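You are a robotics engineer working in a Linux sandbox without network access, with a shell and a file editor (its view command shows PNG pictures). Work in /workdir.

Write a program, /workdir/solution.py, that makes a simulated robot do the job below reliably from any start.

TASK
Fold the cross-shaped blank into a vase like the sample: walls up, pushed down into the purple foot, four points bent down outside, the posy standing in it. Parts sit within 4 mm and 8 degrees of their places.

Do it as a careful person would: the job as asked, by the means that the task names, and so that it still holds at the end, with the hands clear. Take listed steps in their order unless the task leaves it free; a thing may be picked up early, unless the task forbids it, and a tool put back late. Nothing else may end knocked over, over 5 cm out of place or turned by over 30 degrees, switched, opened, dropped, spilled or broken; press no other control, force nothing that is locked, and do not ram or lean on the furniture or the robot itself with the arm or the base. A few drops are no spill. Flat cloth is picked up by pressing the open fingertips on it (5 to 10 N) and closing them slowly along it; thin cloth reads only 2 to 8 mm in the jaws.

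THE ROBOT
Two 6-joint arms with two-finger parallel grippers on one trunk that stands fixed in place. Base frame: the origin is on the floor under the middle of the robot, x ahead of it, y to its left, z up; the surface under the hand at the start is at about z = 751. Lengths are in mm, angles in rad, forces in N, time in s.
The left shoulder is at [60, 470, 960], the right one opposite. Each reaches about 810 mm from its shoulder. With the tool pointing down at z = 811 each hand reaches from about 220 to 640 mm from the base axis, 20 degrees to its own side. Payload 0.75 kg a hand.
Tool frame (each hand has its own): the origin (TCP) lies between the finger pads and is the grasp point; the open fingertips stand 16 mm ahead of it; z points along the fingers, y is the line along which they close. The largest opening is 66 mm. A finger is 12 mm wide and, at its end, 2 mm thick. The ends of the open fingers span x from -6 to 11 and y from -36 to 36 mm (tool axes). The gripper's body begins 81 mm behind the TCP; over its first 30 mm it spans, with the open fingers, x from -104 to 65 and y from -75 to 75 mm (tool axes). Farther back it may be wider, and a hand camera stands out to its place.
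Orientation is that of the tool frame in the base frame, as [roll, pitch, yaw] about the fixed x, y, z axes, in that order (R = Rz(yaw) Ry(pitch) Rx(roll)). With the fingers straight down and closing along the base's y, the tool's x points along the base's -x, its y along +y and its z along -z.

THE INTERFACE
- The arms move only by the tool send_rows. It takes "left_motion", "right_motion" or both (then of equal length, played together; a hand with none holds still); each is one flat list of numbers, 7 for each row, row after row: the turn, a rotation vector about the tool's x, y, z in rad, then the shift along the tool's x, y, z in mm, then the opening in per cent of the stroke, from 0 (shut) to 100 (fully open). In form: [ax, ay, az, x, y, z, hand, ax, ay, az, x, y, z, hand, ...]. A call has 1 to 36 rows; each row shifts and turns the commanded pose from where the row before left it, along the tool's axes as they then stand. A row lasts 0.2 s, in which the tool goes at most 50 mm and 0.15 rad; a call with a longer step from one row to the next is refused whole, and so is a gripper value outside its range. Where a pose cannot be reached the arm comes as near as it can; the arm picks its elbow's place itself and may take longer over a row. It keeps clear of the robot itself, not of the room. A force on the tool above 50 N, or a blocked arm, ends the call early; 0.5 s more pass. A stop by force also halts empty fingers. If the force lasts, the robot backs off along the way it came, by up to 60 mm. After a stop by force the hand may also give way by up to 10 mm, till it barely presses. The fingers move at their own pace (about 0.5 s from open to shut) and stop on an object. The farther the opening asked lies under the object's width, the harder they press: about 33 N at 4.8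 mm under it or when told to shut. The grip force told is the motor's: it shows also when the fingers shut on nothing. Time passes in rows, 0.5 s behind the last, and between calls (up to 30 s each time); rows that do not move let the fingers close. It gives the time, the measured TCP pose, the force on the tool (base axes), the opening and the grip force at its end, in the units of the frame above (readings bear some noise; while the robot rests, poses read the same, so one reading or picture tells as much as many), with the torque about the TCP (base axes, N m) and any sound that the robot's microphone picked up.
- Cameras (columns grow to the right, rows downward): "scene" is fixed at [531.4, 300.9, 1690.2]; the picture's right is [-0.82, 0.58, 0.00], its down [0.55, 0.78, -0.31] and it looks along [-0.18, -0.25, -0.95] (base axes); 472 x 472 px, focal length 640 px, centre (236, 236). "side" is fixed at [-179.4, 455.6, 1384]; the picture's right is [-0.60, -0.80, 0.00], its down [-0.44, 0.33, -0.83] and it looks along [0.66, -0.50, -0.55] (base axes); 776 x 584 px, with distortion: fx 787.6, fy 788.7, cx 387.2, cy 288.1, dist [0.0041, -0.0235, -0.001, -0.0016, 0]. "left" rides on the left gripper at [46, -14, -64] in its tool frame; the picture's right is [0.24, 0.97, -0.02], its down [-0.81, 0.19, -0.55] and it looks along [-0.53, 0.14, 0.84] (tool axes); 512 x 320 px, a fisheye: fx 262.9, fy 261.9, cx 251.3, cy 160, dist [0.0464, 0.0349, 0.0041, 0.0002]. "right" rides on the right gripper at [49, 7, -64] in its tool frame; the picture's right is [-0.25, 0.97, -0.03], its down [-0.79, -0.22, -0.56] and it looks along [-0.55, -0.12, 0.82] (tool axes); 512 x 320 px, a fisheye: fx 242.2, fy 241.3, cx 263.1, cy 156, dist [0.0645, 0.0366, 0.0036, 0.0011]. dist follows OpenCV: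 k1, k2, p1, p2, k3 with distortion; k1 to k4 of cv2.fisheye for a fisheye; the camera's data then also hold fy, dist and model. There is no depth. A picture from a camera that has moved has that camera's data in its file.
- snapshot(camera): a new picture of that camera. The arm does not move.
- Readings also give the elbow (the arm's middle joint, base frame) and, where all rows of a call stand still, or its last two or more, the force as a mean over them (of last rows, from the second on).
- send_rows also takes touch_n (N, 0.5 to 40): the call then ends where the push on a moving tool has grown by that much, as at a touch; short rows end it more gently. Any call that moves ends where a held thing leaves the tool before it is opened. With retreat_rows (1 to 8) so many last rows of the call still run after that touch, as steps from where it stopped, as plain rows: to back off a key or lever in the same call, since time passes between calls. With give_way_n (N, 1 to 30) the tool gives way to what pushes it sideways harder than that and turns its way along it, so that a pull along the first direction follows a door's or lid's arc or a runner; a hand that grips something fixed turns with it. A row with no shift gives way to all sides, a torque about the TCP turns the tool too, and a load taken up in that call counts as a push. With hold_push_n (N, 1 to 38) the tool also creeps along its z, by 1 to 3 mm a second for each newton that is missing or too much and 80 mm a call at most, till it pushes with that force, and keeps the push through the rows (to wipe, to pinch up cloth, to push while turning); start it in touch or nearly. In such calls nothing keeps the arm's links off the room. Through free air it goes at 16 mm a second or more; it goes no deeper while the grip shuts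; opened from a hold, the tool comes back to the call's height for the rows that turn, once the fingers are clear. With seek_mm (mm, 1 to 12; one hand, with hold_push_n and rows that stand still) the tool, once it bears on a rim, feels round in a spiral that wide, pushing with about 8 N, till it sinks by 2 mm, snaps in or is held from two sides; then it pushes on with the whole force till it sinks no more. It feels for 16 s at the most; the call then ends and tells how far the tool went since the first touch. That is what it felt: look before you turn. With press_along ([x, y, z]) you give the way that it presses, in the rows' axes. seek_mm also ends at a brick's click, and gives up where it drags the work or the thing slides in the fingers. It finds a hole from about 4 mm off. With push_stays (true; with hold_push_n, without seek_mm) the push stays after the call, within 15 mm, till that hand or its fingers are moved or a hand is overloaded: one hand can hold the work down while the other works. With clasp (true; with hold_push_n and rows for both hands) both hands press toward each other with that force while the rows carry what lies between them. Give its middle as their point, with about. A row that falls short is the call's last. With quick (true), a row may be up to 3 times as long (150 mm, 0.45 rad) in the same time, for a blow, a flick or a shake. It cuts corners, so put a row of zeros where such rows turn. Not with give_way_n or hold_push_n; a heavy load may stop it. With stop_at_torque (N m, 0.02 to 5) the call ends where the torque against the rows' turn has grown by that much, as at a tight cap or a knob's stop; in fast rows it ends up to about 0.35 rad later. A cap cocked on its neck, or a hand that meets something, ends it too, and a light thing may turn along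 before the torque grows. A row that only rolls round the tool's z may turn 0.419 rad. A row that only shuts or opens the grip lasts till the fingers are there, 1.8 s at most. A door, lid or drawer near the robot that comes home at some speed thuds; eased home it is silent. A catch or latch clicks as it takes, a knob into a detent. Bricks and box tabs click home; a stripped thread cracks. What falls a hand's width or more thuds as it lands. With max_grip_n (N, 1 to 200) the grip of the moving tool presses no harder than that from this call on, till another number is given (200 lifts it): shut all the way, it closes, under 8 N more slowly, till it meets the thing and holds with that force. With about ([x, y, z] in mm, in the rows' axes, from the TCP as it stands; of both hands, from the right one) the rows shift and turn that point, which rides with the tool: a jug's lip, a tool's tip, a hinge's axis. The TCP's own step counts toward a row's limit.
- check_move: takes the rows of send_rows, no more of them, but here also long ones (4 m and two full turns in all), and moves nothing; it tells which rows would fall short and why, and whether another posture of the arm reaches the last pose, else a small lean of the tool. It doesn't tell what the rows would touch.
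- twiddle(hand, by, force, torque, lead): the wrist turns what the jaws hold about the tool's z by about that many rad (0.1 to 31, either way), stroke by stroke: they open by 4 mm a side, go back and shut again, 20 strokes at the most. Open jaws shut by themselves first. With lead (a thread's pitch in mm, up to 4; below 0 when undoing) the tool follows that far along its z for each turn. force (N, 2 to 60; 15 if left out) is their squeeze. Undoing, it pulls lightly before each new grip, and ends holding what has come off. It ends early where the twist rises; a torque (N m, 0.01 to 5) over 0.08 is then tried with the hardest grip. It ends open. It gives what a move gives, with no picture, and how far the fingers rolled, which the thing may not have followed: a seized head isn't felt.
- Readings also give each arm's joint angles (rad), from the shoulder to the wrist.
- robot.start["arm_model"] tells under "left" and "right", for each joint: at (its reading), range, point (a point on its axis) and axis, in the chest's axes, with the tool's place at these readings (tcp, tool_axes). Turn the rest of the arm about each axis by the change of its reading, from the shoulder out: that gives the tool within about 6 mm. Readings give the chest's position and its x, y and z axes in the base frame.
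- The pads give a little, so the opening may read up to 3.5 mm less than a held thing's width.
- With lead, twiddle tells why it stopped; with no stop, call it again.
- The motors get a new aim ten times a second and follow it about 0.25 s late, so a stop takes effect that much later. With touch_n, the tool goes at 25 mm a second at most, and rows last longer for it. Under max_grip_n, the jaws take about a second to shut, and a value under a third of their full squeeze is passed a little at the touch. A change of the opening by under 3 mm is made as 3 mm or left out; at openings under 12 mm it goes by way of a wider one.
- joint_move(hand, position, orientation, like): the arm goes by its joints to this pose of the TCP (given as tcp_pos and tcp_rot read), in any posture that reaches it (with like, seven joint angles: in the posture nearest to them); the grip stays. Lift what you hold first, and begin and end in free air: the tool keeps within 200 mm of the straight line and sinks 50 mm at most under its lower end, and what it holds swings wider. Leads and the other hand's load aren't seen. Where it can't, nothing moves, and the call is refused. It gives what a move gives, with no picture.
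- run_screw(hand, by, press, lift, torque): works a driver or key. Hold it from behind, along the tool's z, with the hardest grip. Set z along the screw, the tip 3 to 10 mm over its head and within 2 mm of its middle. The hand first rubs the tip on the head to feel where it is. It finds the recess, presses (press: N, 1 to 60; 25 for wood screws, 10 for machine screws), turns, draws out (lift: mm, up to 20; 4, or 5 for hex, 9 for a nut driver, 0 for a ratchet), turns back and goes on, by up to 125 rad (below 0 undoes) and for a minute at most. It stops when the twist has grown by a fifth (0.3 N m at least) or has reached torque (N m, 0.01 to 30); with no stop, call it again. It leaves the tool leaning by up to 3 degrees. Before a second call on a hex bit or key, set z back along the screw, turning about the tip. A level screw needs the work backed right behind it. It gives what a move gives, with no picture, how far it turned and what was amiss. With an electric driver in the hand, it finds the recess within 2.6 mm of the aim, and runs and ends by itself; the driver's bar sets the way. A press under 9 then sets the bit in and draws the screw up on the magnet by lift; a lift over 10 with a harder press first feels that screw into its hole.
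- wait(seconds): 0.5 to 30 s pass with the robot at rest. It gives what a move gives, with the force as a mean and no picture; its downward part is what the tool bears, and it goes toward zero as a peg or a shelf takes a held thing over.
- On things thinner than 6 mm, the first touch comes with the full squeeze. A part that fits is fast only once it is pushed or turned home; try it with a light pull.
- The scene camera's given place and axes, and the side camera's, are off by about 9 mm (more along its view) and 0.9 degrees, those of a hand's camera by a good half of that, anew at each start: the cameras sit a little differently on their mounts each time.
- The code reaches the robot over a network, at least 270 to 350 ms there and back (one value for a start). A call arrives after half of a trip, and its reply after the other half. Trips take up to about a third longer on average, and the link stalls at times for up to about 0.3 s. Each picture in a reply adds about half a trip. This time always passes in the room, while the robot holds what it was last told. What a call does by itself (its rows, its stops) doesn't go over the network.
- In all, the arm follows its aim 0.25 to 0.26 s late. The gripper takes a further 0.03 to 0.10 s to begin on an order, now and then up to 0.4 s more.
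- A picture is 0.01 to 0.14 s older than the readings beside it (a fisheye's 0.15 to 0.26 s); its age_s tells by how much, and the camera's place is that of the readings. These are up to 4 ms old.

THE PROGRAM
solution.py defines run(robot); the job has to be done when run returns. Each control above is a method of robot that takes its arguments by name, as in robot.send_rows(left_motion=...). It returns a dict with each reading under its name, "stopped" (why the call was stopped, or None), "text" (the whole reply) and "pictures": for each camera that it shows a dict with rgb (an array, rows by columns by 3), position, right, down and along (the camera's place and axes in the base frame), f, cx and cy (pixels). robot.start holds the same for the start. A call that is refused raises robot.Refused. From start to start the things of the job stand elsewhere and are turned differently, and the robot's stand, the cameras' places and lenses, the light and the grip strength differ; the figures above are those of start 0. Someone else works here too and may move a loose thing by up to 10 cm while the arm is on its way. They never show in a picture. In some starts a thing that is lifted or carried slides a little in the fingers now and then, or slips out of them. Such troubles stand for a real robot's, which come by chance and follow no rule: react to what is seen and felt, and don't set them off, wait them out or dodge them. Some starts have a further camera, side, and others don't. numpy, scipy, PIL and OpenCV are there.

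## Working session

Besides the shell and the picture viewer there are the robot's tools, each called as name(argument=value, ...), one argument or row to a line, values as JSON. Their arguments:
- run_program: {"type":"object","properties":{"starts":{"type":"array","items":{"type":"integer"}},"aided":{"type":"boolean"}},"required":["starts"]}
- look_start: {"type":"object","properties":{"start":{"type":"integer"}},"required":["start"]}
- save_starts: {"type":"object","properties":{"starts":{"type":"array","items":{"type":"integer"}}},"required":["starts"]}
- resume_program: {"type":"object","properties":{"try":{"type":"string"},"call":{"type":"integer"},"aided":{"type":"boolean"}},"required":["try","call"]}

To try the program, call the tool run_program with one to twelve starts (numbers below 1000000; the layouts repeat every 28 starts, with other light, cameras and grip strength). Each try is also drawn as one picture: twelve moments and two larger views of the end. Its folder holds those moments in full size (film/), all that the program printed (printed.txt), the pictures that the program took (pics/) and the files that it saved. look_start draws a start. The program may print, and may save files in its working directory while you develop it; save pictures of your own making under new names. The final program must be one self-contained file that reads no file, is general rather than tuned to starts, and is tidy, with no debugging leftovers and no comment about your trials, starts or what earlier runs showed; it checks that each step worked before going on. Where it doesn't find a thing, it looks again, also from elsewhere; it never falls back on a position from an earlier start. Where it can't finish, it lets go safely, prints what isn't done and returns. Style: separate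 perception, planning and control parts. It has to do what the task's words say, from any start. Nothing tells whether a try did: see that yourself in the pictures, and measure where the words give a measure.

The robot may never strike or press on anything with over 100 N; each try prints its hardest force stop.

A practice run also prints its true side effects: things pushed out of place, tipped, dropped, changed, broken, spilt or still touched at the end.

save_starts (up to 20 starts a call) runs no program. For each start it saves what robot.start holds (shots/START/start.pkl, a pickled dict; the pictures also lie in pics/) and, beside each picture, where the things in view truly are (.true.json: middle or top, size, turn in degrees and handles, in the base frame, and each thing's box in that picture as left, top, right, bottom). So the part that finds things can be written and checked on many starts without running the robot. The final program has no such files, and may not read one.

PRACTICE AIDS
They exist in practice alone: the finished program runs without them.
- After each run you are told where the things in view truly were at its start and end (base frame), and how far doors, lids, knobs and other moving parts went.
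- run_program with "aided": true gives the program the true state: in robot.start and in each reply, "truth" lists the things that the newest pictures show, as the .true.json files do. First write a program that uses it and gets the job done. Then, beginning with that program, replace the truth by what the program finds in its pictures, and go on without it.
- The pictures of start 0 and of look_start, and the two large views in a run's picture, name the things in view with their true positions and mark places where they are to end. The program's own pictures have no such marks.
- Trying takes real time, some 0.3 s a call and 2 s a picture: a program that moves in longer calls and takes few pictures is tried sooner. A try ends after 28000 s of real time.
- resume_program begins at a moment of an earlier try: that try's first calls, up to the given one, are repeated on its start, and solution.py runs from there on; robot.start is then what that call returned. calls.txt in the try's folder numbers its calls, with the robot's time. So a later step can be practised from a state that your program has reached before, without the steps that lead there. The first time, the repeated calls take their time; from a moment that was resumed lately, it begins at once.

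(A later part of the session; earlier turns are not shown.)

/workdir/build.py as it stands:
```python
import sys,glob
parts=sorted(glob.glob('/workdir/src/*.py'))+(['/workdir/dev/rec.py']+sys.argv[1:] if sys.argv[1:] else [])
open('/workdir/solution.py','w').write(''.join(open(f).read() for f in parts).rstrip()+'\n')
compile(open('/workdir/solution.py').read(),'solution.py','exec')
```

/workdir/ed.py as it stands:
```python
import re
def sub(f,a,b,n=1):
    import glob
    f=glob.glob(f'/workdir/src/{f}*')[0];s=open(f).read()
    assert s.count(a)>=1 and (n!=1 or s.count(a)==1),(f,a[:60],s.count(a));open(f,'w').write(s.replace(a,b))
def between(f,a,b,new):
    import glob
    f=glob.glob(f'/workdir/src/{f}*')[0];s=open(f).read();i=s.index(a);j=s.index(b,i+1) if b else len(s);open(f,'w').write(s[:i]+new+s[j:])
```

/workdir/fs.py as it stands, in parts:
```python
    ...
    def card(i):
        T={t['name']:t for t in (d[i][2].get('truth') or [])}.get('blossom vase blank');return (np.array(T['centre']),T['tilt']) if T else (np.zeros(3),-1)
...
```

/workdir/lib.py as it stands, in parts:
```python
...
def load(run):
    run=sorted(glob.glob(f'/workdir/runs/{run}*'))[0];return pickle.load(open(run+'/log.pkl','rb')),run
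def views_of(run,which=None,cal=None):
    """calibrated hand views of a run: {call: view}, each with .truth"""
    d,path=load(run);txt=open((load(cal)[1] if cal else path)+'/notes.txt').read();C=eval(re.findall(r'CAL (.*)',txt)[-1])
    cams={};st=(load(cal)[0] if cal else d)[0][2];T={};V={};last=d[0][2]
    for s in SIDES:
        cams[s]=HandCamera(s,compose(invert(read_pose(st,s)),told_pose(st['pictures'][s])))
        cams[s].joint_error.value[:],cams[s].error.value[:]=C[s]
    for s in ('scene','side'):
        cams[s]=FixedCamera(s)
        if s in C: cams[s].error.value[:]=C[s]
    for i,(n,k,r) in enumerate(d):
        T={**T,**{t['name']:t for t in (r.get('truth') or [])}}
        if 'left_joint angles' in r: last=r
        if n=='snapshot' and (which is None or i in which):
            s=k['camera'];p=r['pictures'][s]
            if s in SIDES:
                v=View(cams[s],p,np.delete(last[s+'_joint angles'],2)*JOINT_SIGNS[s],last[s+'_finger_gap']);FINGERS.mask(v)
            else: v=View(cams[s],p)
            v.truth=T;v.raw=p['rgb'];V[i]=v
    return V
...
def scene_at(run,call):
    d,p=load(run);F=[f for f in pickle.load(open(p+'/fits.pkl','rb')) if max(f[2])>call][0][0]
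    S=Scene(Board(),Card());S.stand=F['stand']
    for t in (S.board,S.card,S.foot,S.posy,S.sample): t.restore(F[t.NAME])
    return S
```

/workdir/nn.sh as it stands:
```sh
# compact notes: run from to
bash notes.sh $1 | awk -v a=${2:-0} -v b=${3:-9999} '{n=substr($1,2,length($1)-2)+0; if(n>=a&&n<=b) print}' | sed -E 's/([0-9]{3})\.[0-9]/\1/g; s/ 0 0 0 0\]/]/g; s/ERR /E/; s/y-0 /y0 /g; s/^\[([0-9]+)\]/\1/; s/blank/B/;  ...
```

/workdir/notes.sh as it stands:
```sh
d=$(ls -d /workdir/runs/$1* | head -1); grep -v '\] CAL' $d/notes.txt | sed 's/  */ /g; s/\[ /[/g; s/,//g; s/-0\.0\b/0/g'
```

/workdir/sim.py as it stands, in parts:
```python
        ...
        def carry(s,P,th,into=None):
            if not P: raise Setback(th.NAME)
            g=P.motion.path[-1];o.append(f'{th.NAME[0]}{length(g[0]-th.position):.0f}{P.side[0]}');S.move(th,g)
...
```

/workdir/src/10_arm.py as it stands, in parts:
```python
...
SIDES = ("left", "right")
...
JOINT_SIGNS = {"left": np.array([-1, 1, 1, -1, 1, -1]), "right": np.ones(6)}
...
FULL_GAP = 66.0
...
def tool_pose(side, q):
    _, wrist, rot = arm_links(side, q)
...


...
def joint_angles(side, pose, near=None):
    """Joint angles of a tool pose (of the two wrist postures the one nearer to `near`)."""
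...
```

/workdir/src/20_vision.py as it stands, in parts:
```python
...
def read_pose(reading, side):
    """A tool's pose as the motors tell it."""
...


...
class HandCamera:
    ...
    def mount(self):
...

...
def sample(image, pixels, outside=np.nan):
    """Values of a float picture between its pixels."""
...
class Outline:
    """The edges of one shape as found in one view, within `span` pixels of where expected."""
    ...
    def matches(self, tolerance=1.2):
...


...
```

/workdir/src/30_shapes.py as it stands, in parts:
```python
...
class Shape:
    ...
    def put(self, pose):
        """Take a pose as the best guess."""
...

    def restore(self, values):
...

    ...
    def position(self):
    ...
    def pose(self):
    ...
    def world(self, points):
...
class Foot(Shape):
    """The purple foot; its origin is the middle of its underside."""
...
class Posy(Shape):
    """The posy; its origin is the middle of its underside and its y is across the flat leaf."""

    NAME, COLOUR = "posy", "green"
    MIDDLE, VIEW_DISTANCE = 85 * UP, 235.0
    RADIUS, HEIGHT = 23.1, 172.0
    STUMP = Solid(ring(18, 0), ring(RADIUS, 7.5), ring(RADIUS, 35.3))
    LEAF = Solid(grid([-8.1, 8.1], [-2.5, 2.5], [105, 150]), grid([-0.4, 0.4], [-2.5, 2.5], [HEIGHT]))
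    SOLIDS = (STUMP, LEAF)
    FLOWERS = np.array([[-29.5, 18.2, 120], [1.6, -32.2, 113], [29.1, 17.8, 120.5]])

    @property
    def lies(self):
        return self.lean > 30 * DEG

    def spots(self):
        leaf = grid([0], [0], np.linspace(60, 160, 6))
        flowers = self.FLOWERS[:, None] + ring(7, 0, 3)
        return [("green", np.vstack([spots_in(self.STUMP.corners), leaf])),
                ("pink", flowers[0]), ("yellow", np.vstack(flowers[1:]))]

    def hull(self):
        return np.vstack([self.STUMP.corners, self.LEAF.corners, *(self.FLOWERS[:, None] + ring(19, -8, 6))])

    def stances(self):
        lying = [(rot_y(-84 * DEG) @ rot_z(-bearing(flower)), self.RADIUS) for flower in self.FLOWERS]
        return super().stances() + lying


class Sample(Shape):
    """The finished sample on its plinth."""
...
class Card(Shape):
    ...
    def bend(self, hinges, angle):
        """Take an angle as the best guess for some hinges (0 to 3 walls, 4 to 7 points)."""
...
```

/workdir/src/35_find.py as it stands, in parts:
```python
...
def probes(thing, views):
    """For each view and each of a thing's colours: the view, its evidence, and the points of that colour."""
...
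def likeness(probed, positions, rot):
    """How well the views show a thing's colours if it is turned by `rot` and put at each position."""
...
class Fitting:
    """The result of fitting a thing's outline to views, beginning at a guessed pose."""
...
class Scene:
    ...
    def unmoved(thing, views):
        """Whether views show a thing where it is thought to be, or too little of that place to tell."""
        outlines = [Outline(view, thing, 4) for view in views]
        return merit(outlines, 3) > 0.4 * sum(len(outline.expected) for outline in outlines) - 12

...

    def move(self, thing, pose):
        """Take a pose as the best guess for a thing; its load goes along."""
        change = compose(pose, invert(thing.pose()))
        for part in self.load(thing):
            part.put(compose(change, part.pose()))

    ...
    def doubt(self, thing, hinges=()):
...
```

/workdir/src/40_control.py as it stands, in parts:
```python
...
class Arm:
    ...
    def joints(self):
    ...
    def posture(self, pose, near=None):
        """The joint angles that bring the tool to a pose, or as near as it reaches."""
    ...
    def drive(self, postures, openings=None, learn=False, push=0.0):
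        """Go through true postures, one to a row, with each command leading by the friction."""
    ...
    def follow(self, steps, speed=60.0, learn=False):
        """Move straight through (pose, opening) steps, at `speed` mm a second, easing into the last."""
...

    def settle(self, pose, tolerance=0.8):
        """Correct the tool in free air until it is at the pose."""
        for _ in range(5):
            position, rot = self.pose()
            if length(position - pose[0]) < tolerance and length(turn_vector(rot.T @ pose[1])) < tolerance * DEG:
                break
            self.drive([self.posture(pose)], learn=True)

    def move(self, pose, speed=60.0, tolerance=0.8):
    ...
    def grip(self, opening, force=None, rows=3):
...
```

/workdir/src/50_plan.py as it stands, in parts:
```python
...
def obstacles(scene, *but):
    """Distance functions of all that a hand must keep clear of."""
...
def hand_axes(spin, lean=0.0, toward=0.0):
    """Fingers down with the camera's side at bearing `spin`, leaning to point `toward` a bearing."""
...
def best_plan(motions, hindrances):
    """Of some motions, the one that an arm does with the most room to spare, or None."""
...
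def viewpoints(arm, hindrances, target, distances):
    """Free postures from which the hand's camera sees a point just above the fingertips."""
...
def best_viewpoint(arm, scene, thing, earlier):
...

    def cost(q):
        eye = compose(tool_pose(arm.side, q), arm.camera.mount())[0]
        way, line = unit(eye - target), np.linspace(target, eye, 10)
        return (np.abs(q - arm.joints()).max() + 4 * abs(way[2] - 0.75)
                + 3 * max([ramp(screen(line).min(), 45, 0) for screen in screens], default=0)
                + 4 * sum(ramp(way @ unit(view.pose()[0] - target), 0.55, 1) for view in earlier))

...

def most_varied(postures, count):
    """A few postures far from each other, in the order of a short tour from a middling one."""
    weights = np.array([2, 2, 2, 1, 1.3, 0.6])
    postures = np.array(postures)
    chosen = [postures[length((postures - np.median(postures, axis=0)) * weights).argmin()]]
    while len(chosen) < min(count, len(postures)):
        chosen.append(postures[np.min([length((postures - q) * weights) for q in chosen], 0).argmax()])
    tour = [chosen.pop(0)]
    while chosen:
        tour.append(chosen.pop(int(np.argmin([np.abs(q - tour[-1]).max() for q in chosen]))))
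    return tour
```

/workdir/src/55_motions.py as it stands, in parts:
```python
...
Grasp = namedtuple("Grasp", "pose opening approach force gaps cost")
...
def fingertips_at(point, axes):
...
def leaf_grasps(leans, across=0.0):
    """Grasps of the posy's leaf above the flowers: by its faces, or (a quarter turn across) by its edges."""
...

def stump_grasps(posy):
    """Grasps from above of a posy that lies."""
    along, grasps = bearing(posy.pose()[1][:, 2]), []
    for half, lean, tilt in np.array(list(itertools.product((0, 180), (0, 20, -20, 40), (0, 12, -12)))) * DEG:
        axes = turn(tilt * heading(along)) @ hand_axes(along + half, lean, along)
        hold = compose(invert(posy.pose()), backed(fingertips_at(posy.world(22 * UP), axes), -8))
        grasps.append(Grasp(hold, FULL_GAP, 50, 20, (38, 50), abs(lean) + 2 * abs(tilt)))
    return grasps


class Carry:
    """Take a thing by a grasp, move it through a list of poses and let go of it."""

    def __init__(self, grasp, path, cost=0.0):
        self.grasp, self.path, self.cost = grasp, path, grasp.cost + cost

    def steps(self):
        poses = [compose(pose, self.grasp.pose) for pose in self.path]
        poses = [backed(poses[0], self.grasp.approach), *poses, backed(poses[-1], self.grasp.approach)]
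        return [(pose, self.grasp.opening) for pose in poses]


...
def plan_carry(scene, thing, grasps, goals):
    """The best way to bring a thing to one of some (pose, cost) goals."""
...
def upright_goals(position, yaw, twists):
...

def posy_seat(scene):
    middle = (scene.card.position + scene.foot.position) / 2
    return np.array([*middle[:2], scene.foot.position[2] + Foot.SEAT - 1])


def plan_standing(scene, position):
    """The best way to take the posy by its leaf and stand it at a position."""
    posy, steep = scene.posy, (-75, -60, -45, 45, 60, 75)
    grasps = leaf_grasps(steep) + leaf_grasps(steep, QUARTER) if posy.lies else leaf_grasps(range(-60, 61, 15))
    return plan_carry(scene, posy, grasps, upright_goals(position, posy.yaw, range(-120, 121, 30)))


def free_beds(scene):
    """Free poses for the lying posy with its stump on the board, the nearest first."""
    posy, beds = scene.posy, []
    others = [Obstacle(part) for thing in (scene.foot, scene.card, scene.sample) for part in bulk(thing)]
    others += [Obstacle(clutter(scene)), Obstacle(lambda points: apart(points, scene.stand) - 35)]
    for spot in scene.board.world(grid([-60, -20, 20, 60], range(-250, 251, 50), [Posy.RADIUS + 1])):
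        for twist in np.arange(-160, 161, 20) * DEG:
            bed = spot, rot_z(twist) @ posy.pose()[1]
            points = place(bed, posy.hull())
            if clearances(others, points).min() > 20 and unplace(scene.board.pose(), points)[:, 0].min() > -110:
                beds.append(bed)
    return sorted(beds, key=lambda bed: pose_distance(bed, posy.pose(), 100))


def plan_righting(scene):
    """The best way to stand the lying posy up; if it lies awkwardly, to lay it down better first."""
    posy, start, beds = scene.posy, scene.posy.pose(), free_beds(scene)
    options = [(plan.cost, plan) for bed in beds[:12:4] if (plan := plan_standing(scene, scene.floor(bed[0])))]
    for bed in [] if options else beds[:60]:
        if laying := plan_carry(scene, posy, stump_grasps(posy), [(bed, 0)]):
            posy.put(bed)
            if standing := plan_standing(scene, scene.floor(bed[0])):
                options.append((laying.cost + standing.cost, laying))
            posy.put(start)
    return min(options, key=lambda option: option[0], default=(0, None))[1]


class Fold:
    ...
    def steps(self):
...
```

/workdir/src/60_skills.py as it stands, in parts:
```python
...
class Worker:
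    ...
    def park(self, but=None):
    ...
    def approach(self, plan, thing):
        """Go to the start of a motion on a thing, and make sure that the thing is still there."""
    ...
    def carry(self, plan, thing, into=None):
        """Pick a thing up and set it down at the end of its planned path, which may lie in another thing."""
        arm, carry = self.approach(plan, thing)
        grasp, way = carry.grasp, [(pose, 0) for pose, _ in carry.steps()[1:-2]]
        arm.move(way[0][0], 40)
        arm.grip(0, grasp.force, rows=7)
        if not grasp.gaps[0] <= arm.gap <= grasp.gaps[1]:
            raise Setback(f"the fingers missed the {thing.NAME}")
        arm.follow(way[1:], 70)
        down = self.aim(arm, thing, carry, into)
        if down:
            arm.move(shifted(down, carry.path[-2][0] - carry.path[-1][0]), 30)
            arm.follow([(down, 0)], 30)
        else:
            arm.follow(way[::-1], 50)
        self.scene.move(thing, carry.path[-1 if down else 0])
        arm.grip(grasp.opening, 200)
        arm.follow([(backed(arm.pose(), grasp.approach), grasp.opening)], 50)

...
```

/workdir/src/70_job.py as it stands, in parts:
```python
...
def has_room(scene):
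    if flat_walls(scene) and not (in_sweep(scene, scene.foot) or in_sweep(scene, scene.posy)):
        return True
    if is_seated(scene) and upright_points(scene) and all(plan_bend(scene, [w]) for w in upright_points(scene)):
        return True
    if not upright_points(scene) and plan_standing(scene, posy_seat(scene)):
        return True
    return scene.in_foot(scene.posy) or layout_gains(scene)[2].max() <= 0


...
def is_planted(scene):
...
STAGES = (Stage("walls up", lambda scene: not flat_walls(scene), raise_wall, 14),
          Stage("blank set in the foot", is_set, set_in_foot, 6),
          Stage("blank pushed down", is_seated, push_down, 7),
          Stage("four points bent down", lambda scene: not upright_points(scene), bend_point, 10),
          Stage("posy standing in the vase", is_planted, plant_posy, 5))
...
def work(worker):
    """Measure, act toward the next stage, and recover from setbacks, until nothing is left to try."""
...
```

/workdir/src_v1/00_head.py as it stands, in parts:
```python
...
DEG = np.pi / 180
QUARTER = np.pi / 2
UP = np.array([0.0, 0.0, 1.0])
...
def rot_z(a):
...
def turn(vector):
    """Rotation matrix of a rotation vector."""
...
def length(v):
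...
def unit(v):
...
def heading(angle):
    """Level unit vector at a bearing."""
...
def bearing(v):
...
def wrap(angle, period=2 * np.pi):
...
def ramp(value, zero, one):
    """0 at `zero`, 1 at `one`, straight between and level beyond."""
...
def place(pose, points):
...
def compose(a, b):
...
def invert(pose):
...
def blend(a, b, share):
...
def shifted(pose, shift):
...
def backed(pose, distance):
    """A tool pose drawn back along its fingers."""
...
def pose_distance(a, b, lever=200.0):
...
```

```bash
cd /workdir && cat > st.py <<'E'
from lib import *
def track(run):
    d,p=load(run);st=d[0][2];cmd={s:read_pose(st,s) for s in SIDES};out=[];prev={}
    for i,(n,k,r) in enumerate(d):
        for s in SIDES:
            if s+'_joint angles' not in r: continue
            q=joint_angles(s,read_pose(r,s),np.delete(r[s+"_joint angles"],2)*JOINT_SIGNS[s])
            if s+'_motion' in k:
                m=np.reshape(k[s+'_motion'],(-1,7))
                for row in m: cmd[s]=compose(cmd[s],(row[3:6],turn(row[:3])))
                out.append((i,s,len(m),joint_angles(s,cmd[s],q),prev[s],q))
                if r['stopped'] or 'out of reach' in r['text']: cmd[s]=read_pose(r,s)
            prev[s]=q
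    return out
if __name__=='__main__':
  for run,a,b in (('028_start49',80,86),('026_start11',180,186),('028_start55',329,334),('026_start20',205,211)):
    print(run)
    for i,s,n,c,q0,q in track(run):
        if a<=i<b: print(i,f'{n:2d}',' '.join(f'{(q-q0)[j]/DEG:6.2f}/{(c-q)[j]/DEG:5.2f}' for j in range(6)))
E
python st.py
```

```text
028_start49
80  9  -0.02/-0.34   2.21/ 0.33   5.06/ 0.68  -0.28/ 0.01  -6.91/-0.38   0.47/ 0.00
81  2  -0.10/-0.41   0.09/ 0.31  -0.16/-0.29  -0.06/ 0.07  -0.78/ 0.14  -0.56/-0.40
82  2  -0.13/-0.36   0.05/ 0.25   0.41/ 0.35   0.31/ 0.30   0.28/ 0.34   0.12/ 0.21
83  2  -0.21/-0.15  -0.29/-1.50  -0.81/-0.00  -0.26/-0.07   0.49/ 0.02  -0.07/ 0.34
84  2   0.11/ 0.50   0.43/ 0.20   0.28/ 0.75  -0.16/ 0.09  -0.22/-0.09   0.36/ 0.10
85  2   0.03/ 0.59  -0.57/-1.25   0.41/ 0.48   0.41/ 0.11  -0.08/-0.07  -0.60/-0.06
026_start11
180 13   0.16/ 0.28  10.44/ 0.12   6.92/ 1.11  -0.15/ 0.34 -16.92/-0.80  -0.22/-0.08
181  2   0.03/ 0.25   0.01/-1.24   0.58/ 0.99   0.23/ 0.29  -0.76/-0.46   0.40/ 0.12
182  2  -0.24/-0.17  -0.46/-1.19   0.31/ 0.68   0.04/ 0.26   0.31/-0.26  -0.26/-0.30
183  2  -0.01/ 0.55   0.02/-1.21  -0.80/ 0.16  -0.22/ 0.08  -0.48/-0.29   0.14/ 0.11
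184  2   0.34/ 0.37  -0.15/-1.03   0.92/ 0.77   0.13/ 0.40   0.18/-0.03   0.02/-0.42
185  2  -0.08/-0.25   0.10/ 0.00  -0.81/ 0.31   0.23/ 0.16   0.50/-0.46  -0.37/-0.11
028_start55
329 10   2.21/ 0.06  10.15/ 0.25 -12.64/-0.76  -2.61/-0.27   0.61/ 0.35   4.67/ 0.16
330  2   0.00/ 0.05  -0.00/-1.61   0.57/ 0.04  -0.26/-0.07   0.45/ 0.10   0.48/-0.24
331  2  -0.02/ 0.07  -0.10/-1.60  -0.93/-0.43   0.25/ 0.28  -0.19/-0.26  -0.56/-0.77
332  2   0.01/ 0.05  -0.17/-1.43   0.99/-0.17   0.16/-0.38  -0.31/ 0.05  -0.06/ 0.12
333  2  -0.03/ 0.08   0.01/ 0.37  -0.21/-0.97  -0.15/-0.43   0.13/ 0.26   0.09/ 0.22
026_start20
205 13   0.19/ 0.42   8.63/-0.48   8.52/ 1.90  -0.19/-0.72 -16.99/-1.08   1.14/ 0.03
206  2  -0.11/-0.12  -0.55/-1.85   0.61/ 1.47   0.32/-0.77  -0.69/-0.58  -0.96/ 0.09
207  2   0.03/-0.19   0.21/-0.34  -0.91/ 0.72  -0.37/-0.71   0.61/-0.57   0.43/ 0.18
208  2   0.01/-0.26   0.14/-0.47   0.67/ 1.57   0.26/-0.65  -0.55/-0.40  -0.27/-0.12
209  2  -0.10/-0.23  -0.02/-1.99  -0.55/ 0.97   0.29/-0.93   0.82/-0.87  -0.33/ 0.16
210  2   0.01/-0.24  -0.25/-1.83   0.51/ 1.64  -0.17/-0.89  -0.59/-0.69  -0.01/ 0.61
```

```bash
cd /workdir && cat > st2.py <<'E'
from st import *
seqs=[]
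for run in sorted(glob.glob('runs/02[68]*')):
    T=track(run[5:])
    for a,t in enumerate(T):
        if t[2]>7:
            s=[t]
            for u in T[a+1:a+6]:
                if u[2]!=2 or u[0]!=s[-1][0]+1: break
                s.append(u)
            if len(s)>1: seqs.append((run,s))
pickle.dump(seqs,open('/tmp/seqs.pkl','wb'))
print(np.bincount([len(s)-1 for _,s in seqs]))
for j in range(6):
    same=[];rev=[];ns=[]
    for run,s in seqs:
        _,_,_,c,q0,q=s[0];d0=(q-q0)[j]/DEG;r0=(c-q)[j]/DEG
        if abs(d0)<3 or s[0][2]>14: continue
        for _,_,_,c,q0,q in s[1:]:
            d=(q-q0)[j]/DEG*np.sign(d0);e=((c-q0)[j]/DEG-r0)*np.sign(d0);same.append((e,d))
    A=np.array(same);o=f'j{j+1} '
    for lo in np.arange(-2,1,.2):
        m=(A[:,0]>=lo)&(A[:,0]<lo+.2)
        if m.sum()>3: o+=f'{A[m,0].mean():.2f}:{A[m,1].mean():.2f}±{A[m,1].std():.2f} '
    print(o)
E
python st2.py
```

```text
[ 0 54 31 33 16 62]
j1 -1.09:-0.29±0.13 -0.88:-0.20±0.14 -0.70:-0.08±0.10 -0.55:-0.04±0.04 -0.02:0.09±0.07 0.09:0.13±0.11 0.28:0.21±0.11 
j2 -1.87:-0.28±0.28 -1.70:-0.21±0.21 -1.51:-0.12±0.12 -1.31:-0.09±0.11 -1.14:-0.03±0.12 -0.05:0.10±0.16 0.10:0.16±0.12 0.30:0.24±0.24 0.47:0.36±0.26 0.71:0.53±0.42 0.86:0.92±0.24 
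j3 -1.89:-0.53±0.37 -1.70:-0.67±0.19 -1.49:-0.51±0.29 -1.31:-0.34±0.21 -1.09:-0.21±0.19 -0.91:-0.20±0.20 -0.73:-0.07±0.20 -0.51:0.02±0.08 -0.29:0.07±0.15 -0.06:0.14±0.21 0.11:0.32±0.36 0.29:0.28±0.28 0.47:0.44±0.29 0.68:0.53±0.29 0.86:0.77±0.24 
j4 -0.88:-0.36±0.26 -0.70:-0.41±0.28 -0.49:-0.24±0.28 -0.30:-0.06±0.24 -0.09:0.03±0.27 0.10:0.14±0.20 0.29:0.21±0.23 0.48:0.35±0.31 0.67:0.42±0.26 0.92:0.43±0.22 
j5 -1.29:-0.56±0.10 -1.09:-0.56±0.23 -0.92:-0.39±0.25 -0.68:-0.34±0.32 -0.50:-0.21±0.23 -0.29:-0.16±0.24 -0.09:0.21±0.27 0.10:0.16±0.23 0.30:0.39±0.28 0.49:0.45±0.23 0.69:0.34±0.27 0.84:0.45±0.42 
j6 -1.29:-0.57±0.39 -1.08:-0.55±0.34 -0.89:-0.31±0.25 -0.68:-0.30±0.31 -0.51:-0.12±0.30 -0.34:-0.09±0.17 -0.08:0.07±0.12 0.10:0.21±0.20 0.29:0.31±0.23 0.49:0.35±0.33 0.70:0.37±0.36 0.95:0.84±0.09 
```

```bash
cd /workdir && python - <<'E'
from ed import *
between('40','    def settle(','    def move(','''    def settle(self, pose, tolerance=0.8):
        """Correct the tool in free air until it is at the pose; as the joints stick and slip, ask ever less."""
        for slack in tolerance + 0.2 * np.arange(8):
            if pose_distance(self.pose(), pose, 60) < slack:
                break
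            self.drive([self.posture(blend(self.pose(), pose, 0.6))], learn=True)

''')
between('35','        outlines = [Outline(view, thing, 4) for view in views]\n        return merit','    def track(','''        spans = [np.clip(6 * view.lens.focal[0] // length(view.pose()[0] - thing.position), 4, 14) for view in views]
        outlines = [Outline(view, thing, span) for view, span in zip(views, spans)]
        return sum(o.matches(0.8 * o.span) - 0.6 * len(o.expected) for o in outlines) > -8

''')
sub('55','Grasp(hold, FULL_GAP, 50, 20, (38, 50),','Grasp(hold, FULL_GAP, 50, 4, (33, 50),')
E
cat > dev/x4.py <<'E'
def trial(W, R):
    for t in W.scene.loose[::-1]: W.scene.doubt(t)
    work(W); W.park(); print([s.result for s in STAGES if not s.done(W.scene)])
E
python mkres.py 028_start55 313 dev/x4.py
```

```text
(no output)
```

resume_program(
  try="028_start55",
  call=313,
  aided=true,
)

```text
start 55: the program ran to its end; ended at 1225 s after 134 calls; force stops 0; side effects: posy broken; picture: runs/029_start55/film.png
truly, at the start (base frame, mm): purple vase foot middle [320.0, -67.0, 780.0], turned 4.0 degrees; blossom vase blank middle [381.0, 153.0, 792.0], turned 66.0 degrees; paper posy middle [603.0, -28.0, 782.0], turned 70.0 degrees; sample vase middle [406.0, -244.0, 859.0], turned -95.0 degrees; blossom vase blank back wall middle [323.0, 178.0, 792.0], turned to -0.1 degrees (shut 90.0, open 0.0); blossom vase blank back point middle [280.0, 198.0, 792.0], turned to -0.0 degrees (shut -122.0, open 0.0); folding board middle [374.0, 5.0, 772.0], turned -95.0 degrees; blossom vase blank left wall middle [355.0, 95.0, 792.0], turned to -0.2 degrees (shut 90.0, open 0.0); blossom vase blank left point middle [335.0, 51.0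, 792.0], turned to -0.0 degrees (shut -122.0, open 0.0); blossom vase blank right wall middle [407.0, 210.0, 792.0], turned to -0.1 degrees (shut 90.0, open 0.0); blossom vase blank front wall middle [438.0, 127.0, 792.0], turned to -0.1 degrees (shut 90.0, open 0.0); blossom vase blank right point middle [426.0, 254.0, 792.0], turned to -0.0 degrees (shut -122.0, open 0.0); lilac blossom paper middle [617.0, -166.0, 755.0], its own corners [[662.0, -95.0, 754.0], [645.0, -244.0, 754.0], [644.0, -244.0, 754.0], [662.0, -95.0, 754.0]], 51% lying open; blossom vase blank front point middle [482.0, 107.0, 792.0], turned to -0.0 degrees (shut -122.0, open 0.0); crumpled green paper ball middle [558.0, 110.0, 767.0], turned -80.0 degrees; red paper vase middle [675.0, -12.0, 776.0], turned -97.0 degrees
truly, at the end (base frame, mm): purple vase foot middle [325.0, -68.0, 780.0], turned 1.0 degrees; blossom vase blank middle [324.0, -68.0, 766.0], turned 1.0 degrees; paper posy middle [610.0, -30.0, 781.0], turned 66.0 degrees; wooden plaque middle [458.0, -567.0, 755.0], turned -95.0 degrees; sample vase middle [406.0, -244.0, 859.0], turned -95.0 degrees; bone folder middle [569.0, -472.0, 756.0], turned 9.0 degrees; blossom vase blank front point middle [325.0, -107.0, 837.0], turned to -107.7 degrees (shut -122.0, open 0.0); ink pad lid middle [524.0, -685.0, 769.0], turned to -0.0 degrees (shut 0.0, open 120.0); ink pad middle [526.0, -687.0, 760.0], turned -133.0 degrees
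truly, parts that move: blossom vase blank back wall turns from 90 (shut) to 0 (open) degrees: -0.1 at the start, -1.2 to 105.8 on the way, 88.2 at the end; blossom vase blank back point turns from -122 (shut) to 0 (open) degrees: -0 at the start, -178 to -0 on the way, -107.3 at the end; blossom vase blank left wall turns from 90 (shut) to 0 (open) degrees: -0.2 at the start, -0.6 to 104.4 on the way, 89.7 at the end; blossom vase blank left point turns from -122 (shut) to 0 (open) degrees: -0 at the start, -178 to -0 on the way, -107.3 at the end; blossom vase blank right wall turns from 90 (shut) to 0 (open) degrees: -0.1 at the start, -0.8 to 105.6 on the way, 87.6 at the end; blossom vase blank front wall turns from 90 (shut) to 0 (open) degrees: -0.1 at the start, -1 to 105 on the way, 89 at the end; blossom vase blank right point turns from -122 (shut) to 0 (open) degrees: -0 at the start, -178 to 0.2 on the way, -107.5 at the end; blossom vase blank front point turns from -122 (shut) to 0 (open) degrees: -0 at the start, -178 to -0 on the way, -107.7 at the end
Setback: neither arm has a free way to the posy.
Setback: something was moved.
Setback: neither arm has a free way to the posy.
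Setback: something was moved.
Setback: neither arm has a free way to the posy.
Setback: no room could be made.
Setback: neither arm has a free way to the posy.
Setback: neither arm has a free way to the posy.
Setback: neither arm has a free way to the posy.
Setback: neither arm has a free way to the posy.
Setback: neither arm has a free way to the posy.
['posy standing in the vase']
```

```bash
cd /workdir && bash nn.sh 029_start55 0 110 | cut -c1-120 | grep -vE " B \[| foot " | head -24; bash nn.sh 028_start55 45 313 | grep -i posy | head -5
```

```text
8 #0 0.59 posy [532 -12.6 755] y9 t79.8 E[12.5 2.8 -11.2] y-60 T84
14 MOVED posy [532 -12.6 755] y9 t79.8 E[12.5 2.8 -11.2] y-60 T84
14 #3 0.56 posy [523 -2.5 776] y11 t85.5 E[3.9 10.9 1.2] y-58 T84
19 #4 0.63 posy [532 -11.4 756] y9 t80.2 E[12.0 3.5 -11.2] y-60 T84
19 SETBACK neither arm has a free way to the posy
23 MOVED posy [532 -11.4 756] y9 t80.2 E[12.0 3.5 -11.2] y-60 T84
23 #5 LOST 0.41 posy [532 -11.4 756] y9 t80.2 E[12.0 3.5 -11.2] y-60 T84
29 #6 0.58 posy [531 0.6 762] y11 t81.7 E[10.8 12.4 -7.6] y-58 T84
39 MOVED posy [531 0.6 762] y11 t81.7 E[10.8 12.4 -7.6] y-58 T84
39 MOVED posy [531 0.6 762] y11 t81.7 E[10.8 12.4 -7.6] y-58 T84
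39 #7 0.54 posy [523 0.1 768] y14 t81.2 E[3.0 12.1 -1.3] y-55 T84
39 SETBACK something was moved
50 #8 0.68 posy [525 2.3 770] y15 t82.8 E[5.5 12.9 -1.3] y-54 T84
55 AT left Carry [-54 53 60 41 44 -68]
58 shut 36.5 3.2
63 #9 LOST 0.01 posy [372 263 905] y114 t83.2 E[-6.6 29.7 48.6] y-116 T147
63 MOVED posy [372 263 905] y114 t83.2 E[-6.6 29.7 48.6] y-116 T147
72 #10 0.61 posy [539 2.4 760] y8 t83.1 E[12.6 11.5 -11.6] y-58 T84
72 SETBACK neither arm has a free way to the posy
76 MOVED posy [539 2.4 760] y8 t83.1 E[12.6 11.5 -11.6] y-58 T84
76 #11 0.54 posy [528 3.5 777] y-18 t83.9 E[1.7 11.8 6.3] y-84 T84
82 #12 0.63 posy [532 -1.4 768] y7 t88.1 E[6.0 6.1 -10.7] y-59 T84
89 MOVED posy [532 -1.4 768] y7 t88.1 E[6.0 6.1 -10.7] y-59 T84
89 MOVED posy [532 -1.4 768] y7 t88.1 E[6.0 6.1 -10.7] y-59 T84
295 SETBACK the fingers missed the posy
305 #24 0.65 posy [524 0.8 773] y17 t84.1 E[5.0 12.7 -1.0] y-52 T84
313 MOVED posy [524 0.8 773] y17 t84.1 E[5.0 12.7 -1.0] y-52 T84
313 MOVED posy [524 0.8 773] y17 t84.1 E[5.0 12.7 -1.0] y-52 T84
313 #25 LOST 0.43 posy [524 0.8 773] y17 t84.1 E[5.0 12.7 -1.0] y-52 T84
```

```bash
cd /workdir && for r in runs/02[68]*; do grep -B1 -E "(loc|LOST) .* posy" $r/notes.txt | grep shut | awk '{printf "%s/%s ", $3,$4}'; done; echo; bash nn.sh 028_start55 270 296 | cut -c1-120; python - <<'E'
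from lib import *
for run in ('028_start44','028_start37','028_start3'):
    V=views_of(run,range(0,44));S=scene_at(run,60);P=Posy();best=[]
    for y in range(0,360,15):
        P.put((S.sample.position+(Sample.PLINTH+5)*UP,rot_z(y*DEG)));best.append((likeness(probes(P,list(V.values())),P.position[None],P.pose()[1])[0],y))
    y=max(best)[1];F=Fitting(P,list(V.values()),(P.position,rot_z(y*DEG)));T=list(V.values())[-1].truth
    print(run,y,round(F.values[0][3]/DEG),round(F.support,2),'sample yaw',T['sample vase']['yaw'],round(S.sample.yaw/DEG),T['paper posy']['size'])
for run in sorted(glob.glob('runs/02[68]*')):
    d,p=load(run[5:]);T={}
    for n,k,r in d: T.update({t['name']:t for t in r.get('truth') or []})
    f,q=T['purple vase foot'],T['paper posy'];o=place((np.array(q['centre']),rot_z(q['yaw']*DEG)),[0,4.6,0])-f['centre']
    L=re.findall(r'loc \S+ (foot|posy) (\[.*?\]) y(\S+) t(\S+)',open(p+'/notes.txt').read());L={a:(eval(b),c,e) for a,b,c,e in L}
    if length(o[:2])<20: print(run[9:],'true',o[:2].round(1),q['tilt'],'est',np.subtract(L['posy'][0],L['foot'][0]),L['posy'][2])
E
```

```text
3.9/28.9 4.2/16.7 4.2/12.7 4.0/16.9 4.0/16.9 4.1/15.1 4.1/17.5 4.2/12.5 4.2/13.0 4.2/20.4 4.2/21.2 4.1/17.5 4.2/13.6 4.1/16.9 4.1/17.6 3.8/19.9 3.8/19.8 
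273 shut 1.7 33.3
282 #22 0.85 foot [328 -62.3 762] y-177 t1.0 E[3.4 5.7 1.2] y2 T0
282 #23 0.92 B [328 -62.6 767] y-88 t0.4 b[88 87 87 89 106 106 105 105] E[4.5 5.4 1.2] y1 T0 B[89 88 88 90 108 108 107 1
288 AT left Carry [-51 48 71 -139 -30 102]
295 shut 35.1 19.0
295 SETBACK the fingers missed the posy
028_start44 255 -101 0.66 sample yaw -98.0 -99 [86.0, 80.0, 172.0]
028_start37 270 -87 0.62 sample yaw -89.0 -89 [86.0, 80.0, 172.0]
028_start3 270 -97 0.67 sample yaw -93.0 -4 [86.0, 80.0, 172.0]
start11 true [-0.6 -2.6] 0 est [-1.6 -2.2  4.8] 0.6
start6 true [2.5 2.1] 0 est [1.4 0.7 3.6] 0.3
start8 true [-0.   1.5] 0 est [-1.6 -1.8  7. ] 0.2
start3 true [1.2 1.4] 0 est [ 2.6 -1.1  4.7] 0.5
start30 true [1.8 0.6] 0 est [3.7 3.1 2.7] 1.1
start37 true [-2.6 -3.1] 0 est [-1.4 -3.   4.8] 0.4
start44 true [ 1.4 -2.4] 0 est [ 0.5 -2.3  4.2] 0.6
start49 true [-0.5  1.7] 0 est [-2.5  1.9  6.5] 1.0
```

```bash
cd /workdir && python - <<'E'
from ed import *
sub('30','''    MIDDLE, VIEW_DISTANCE = 85 * UP, 235.0
''','''    MIDDLE, VIEW_DISTANCE = 85 * UP, 235.0
    SPREAD = (30, 30, 2.5, 15 * DEG, 2 * DEG, 2 * DEG)
''')
between('50','    def cost(q):\n        eye = compose','def most_varied','''    def eye(q):
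        return compose(tool_pose(arm.side, q), arm.camera.mount())[0]

    def sameness(q):
        return max((unit(eye(q) - target) @ unit(view.pose()[0] - target) for view in earlier), default=0)

    def cost(q):
        line = np.linspace(target, eye(q), 10)
        return (np.abs(q - arm.joints()).max() + 4 * abs(unit(eye(q) - target)[2] - 0.75)
                + 3 * max((ramp(screen(line).min(), 45, 0) for screen in screens), default=0)
                + 4 * ramp(sameness(q), 0.55, 1))

    for distance in thing.VIEW_DISTANCE * np.array([1, 1.35]):
        if fresh := [q for q in viewpoints(arm, obstacles(scene), target, (distance,)) if sameness(q) < 0.95]:
            return min(fresh, key=cost)
    return None


''')
between('55','def stump_grasps','class Carry','''def stem_grasps(posy):
    """Grasps from above of a posy that lies, by the leaf's lower end; its stump would be crushed."""
    _, axes = posy.pose()
    along, grasps = bearing(axes[:, 2]), []
    flat_side = wrap(np.arctan2(axes[2, 1], axes[:, 1] @ heading(along + QUARTER)), np.pi)
    for half, lean, off in np.array(list(itertools.product((0, 180), range(-30, 61, 15), (0, 15, -15)))) * DEG:
        tool = turn((np.clip(flat_side, -0.5, 0.5) + off) * heading(along)) @ hand_axes(along + half, lean, along)
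        hold = compose(invert(posy.pose()), backed(fingertips_at(posy.world((52 + 22 * max(lean, 0)) * UP), tool), -7))
        grasps.append(Grasp(hold, 32, 50, 20, (0.8, 20), abs(lean) + 2 * abs(off)))
    return grasps


''')
sub('55','stump_grasps(posy), [(bed','stem_grasps(posy), [(bed')
between('55','def posy_seat','def free_beds','''def plan_standing(scene, position):
    """The best way to take the posy by its leaf and stand it at a position."""
    posy, steep = scene.posy, (-75, -60, -45, 45, 60, 75)
    grasps = leaf_grasps(steep) + leaf_grasps(steep, QUARTER) if posy.lies else leaf_grasps(range(-60, 61, 15))
    return plan_carry(scene, posy, grasps, upright_goals(position, posy.yaw, range(-120, 121, 30)))


def plan_planting(scene):
    """The best way to stand the posy in the vase; if it can be, square to the walls as in the sample."""
    posy, foot = scene.posy, scene.foot
    seat = np.array([*(scene.card.position + foot.position)[:2] / 2, foot.position[2] + Foot.SEAT - 1])
    goals = upright_goals(seat, posy.yaw + wrap(foot.yaw - posy.yaw, QUARTER), [0, 90, -90])
    return plan_carry(scene, posy, leaf_grasps(range(-45, 46, 15)), goals) or plan_standing(scene, seat)


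''')
sub('70','plan_standing(scene, posy_seat(scene))','plan_planting(scene)',2)
sub('60','''            arm.move(shifted(down, carry.path[-2][0] - carry.path[-1][0]), 30)
''','''            height = carry.path[-2][0][2] - carry.path[-1][0][2]
            for above in [height] + [8] * int(height > 30):
                arm.move(shifted(down, above * UP), 30)
''')
E
cat > dev/x4.py <<'E'
def trial(W, R):
    W.scene.posy.restore(DATA['S']['posy'])
    for t in W.scene.loose[::-1]: W.scene.doubt(t)
    work(W); W.park(); print([s.result for s in STAGES if not s.done(W.scene)])
    if is_planted(W.scene):
        S = W.scene; arm, c = W.approach(best_plan([Carry(g, [S.posy.pose()] * 2) for g in leaf_grasps([0, 15, -15])], obstacles(S, *S.loose)), S.posy)
        home = c.steps()[1][0]; arm.move(home, 40); arm.grip(0, 20, rows=7)
        for d in (0, 6, 12, 0, -6, -12):
            arm.follow([(shifted(home, 3 * UP + d * heading(S.foot.yaw)), 0)], 20); R.snapshot(camera='scene')
            p, y, t = tru(R, 'posy'); f = tru(R, 'foot')[0]; print(d, ((place((p, rot_z(y * DEG)), [0, 4.6, 0]) - f) @ heading(S.foot.yaw)).round(1), t, f[:2])
E
cat > s7.py <<'E'
from lib import *
S=scene_at('028_start55',283);S.card.bend(range(4,8),107*DEG)
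for k in range(3):
    t=time.time();P=plan_righting(S) if S.posy.lies else plan_planting(S)
    if not P: print('none');break
    g=P.motion.path[-1];print(P.side,round(P.cost,2),P.motion.grasp.cost/DEG,g[0],g[1][:,2],P.motion.path[1][0][2],time.time()-t);S.move(S.posy,g)
E
python s7.py
```

```text
right 2.29 29.999999999999996 [429.7  -92.18 786.58] [-0.03  0.99  0.11] 902.5818831837239 11.620834350585938
left 1.66 45.0 [355.96  12.52 762.5 ] [0. 0. 1.] 862.5818831837238 1.4264240264892578
right 0.3 14.999999999999998 [328.62 -62.45 765.65] [0. 0. 1.] 857.6532842250381 0.10158157348632812
```

```bash
cd /workdir && ls && wc -l src/* && cat dev/x4.py && cat mkres.py && cat build.py
```

```text
b1.py
build.py
caltest.py
dev
ed.py
fitb.py
fs.py
geo.py
jumps.py
k1.py
k2.py
last.py
lib.py
m1.py
m2.py
mkres.py
nn.sh
notes.sh
par.sh
pics
pk.py
runs
s2.py
s3.py
s4.py
s5.py
s6.py
s7.py
shots
sim.py
solution.py
src
src_old
src_v1
st.py
st2.py
start0
t.py
t2.py
t3.py
t4.py
t5.py
t6.py
tools.py
tr.py
v
w1.py
  157 src/00_head.py
  115 src/10_arm.py
  267 src/20_vision.py
  295 src/30_shapes.py
  260 src/35_find.py
  196 src/40_control.py
  218 src/50_plan.py
  354 src/55_motions.py
  191 src/60_skills.py
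  185 src/70_job.py
 2238 total
def trial(W, R):
    W.scene.posy.restore(DATA['S']['posy'])
    for t in W.scene.loose[::-1]: W.scene.doubt(t)
    work(W); W.park(); print([s.result for s in STAGES if not s.done(W.scene)])
    if is_planted(W.scene):
        S = W.scene; arm, c = W.approach(best_plan([Carry(g, [S.posy.pose()] * 2) for g in leaf_grasps([0, 15, -15])], obstacles(S, *S.loose)), S.posy)
        home = c.steps()[1][0]; arm.move(home, 40); arm.grip(0, 20, rows=7)
        for d in (0, 6, 12, 0, -6, -12):
            arm.follow([(shifted(home, 3 * UP + d * heading(S.foot.yaw)), 0)], 20); R.snapshot(camera='scene')
            p, y, t = tru(R, 'posy'); f = tru(R, 'foot')[0]; print(d, ((place((p, rot_z(y * DEG)), [0, 4.6, 0]) - f) @ heading(S.foot.yaw)).round(1), t, f[:2])
"""python mkres.py RUN CALL experiment.py : builds solution.py for resume_program; experiment defines trial(W,R)"""
from lib import *
import subprocess
d,p=load(sys.argv[1]);call=int(sys.argv[2]);txt=open(p+'/notes.txt').read();C=eval(re.findall(r'CAL (.*)',txt)[-1]);st=d[0][2]
cmd={s:read_pose(st,s) for s in SIDES};op={s:66 for s in SIDES}
for n,k,r in d[1:call+1]:
    for s in SIDES:
        if s+'_motion' in k:
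            for row in np.reshape(k[s+'_motion'],(-1,7)): cmd[s]=compose(cmd[s],(row[3:6],turn(row[:3])));op[s]=float(row[6]*.66)
            if r['stopped'] or 'out of reach' in r['text']: cmd[s]=read_pose(r,s)
F=[f for f in pickle.load(open(p+'/fits.pkl','rb')) if max(f[2])<=call][-1];S={k:[np.array(x).tolist() for x in v] if k!='stand' else v.tolist() for k,v in F[0].items()}
L=lambda P:[np.array(x).tolist() for x in P]
data=dict(C=C,cmd={s:L(cmd[s]) for s in SIDES},op=op,S=S,mount={s:L(compose(invert(read_pose(st,s)),told_pose(st['pictures'][s]))) for s in SIDES})
open('/tmp/res.py','w').write('DATA='+repr(data)+'''
def job_run(R):
    R.start = dict(R.wait(seconds=0.5)); R.start['pictures'] = {'side': 1} if 'side' in DATA['C'] else {}
    W = Worker(R); A = lambda P: tuple(np.array(x) for x in P)
    for s, a in W.rig.arms.items():
        a.command = A(DATA['cmd'][s]); a.opening = DATA['op'][s]; a.camera.told_mount = A(DATA['mount'][s])
        a.camera.joint_error.value[:], a.camera.error.value[:] = DATA['C'][s]
    for c in W.rig.cameras: c.error.value[:] = DATA['C'][c.name]
    R.note('CAL', DATA['C'])
    S = W.scene = Scene(Board(), Card()); S.stand = np.array(DATA['S']['stand']); W.calibrated = True
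    for t in (S.board, S.card, S.foot, S.posy, S.sample): t.restore(DATA['S'][t.NAME])
    trial(W, R)
def tru(R, n='blank'):
    t = R.truth[NAMES[n]]; return np.array(t['centre']), t['yaw'], t['tilt']
def hinges(R, k='wall'): return [round(R.truth[f'blossom vase blank {w} {k}']['now']) for w in ('right', 'back', 'left', 'front')]
''')
subprocess.run(['python','build.py','dev/full.py','/tmp/res.py',sys.argv[3]])
import sys,glob
parts=sorted(glob.glob('/workdir/src/*.py'))+(['/workdir/dev/rec.py']+sys.argv[1:] if sys.argv[1:] else [])
open('/workdir/solution.py','w').write(''.join(open(f).read() for f in parts).rstrip()+'\n')
compile(open('/workdir/solution.py').read(),'solution.py','exec')
```

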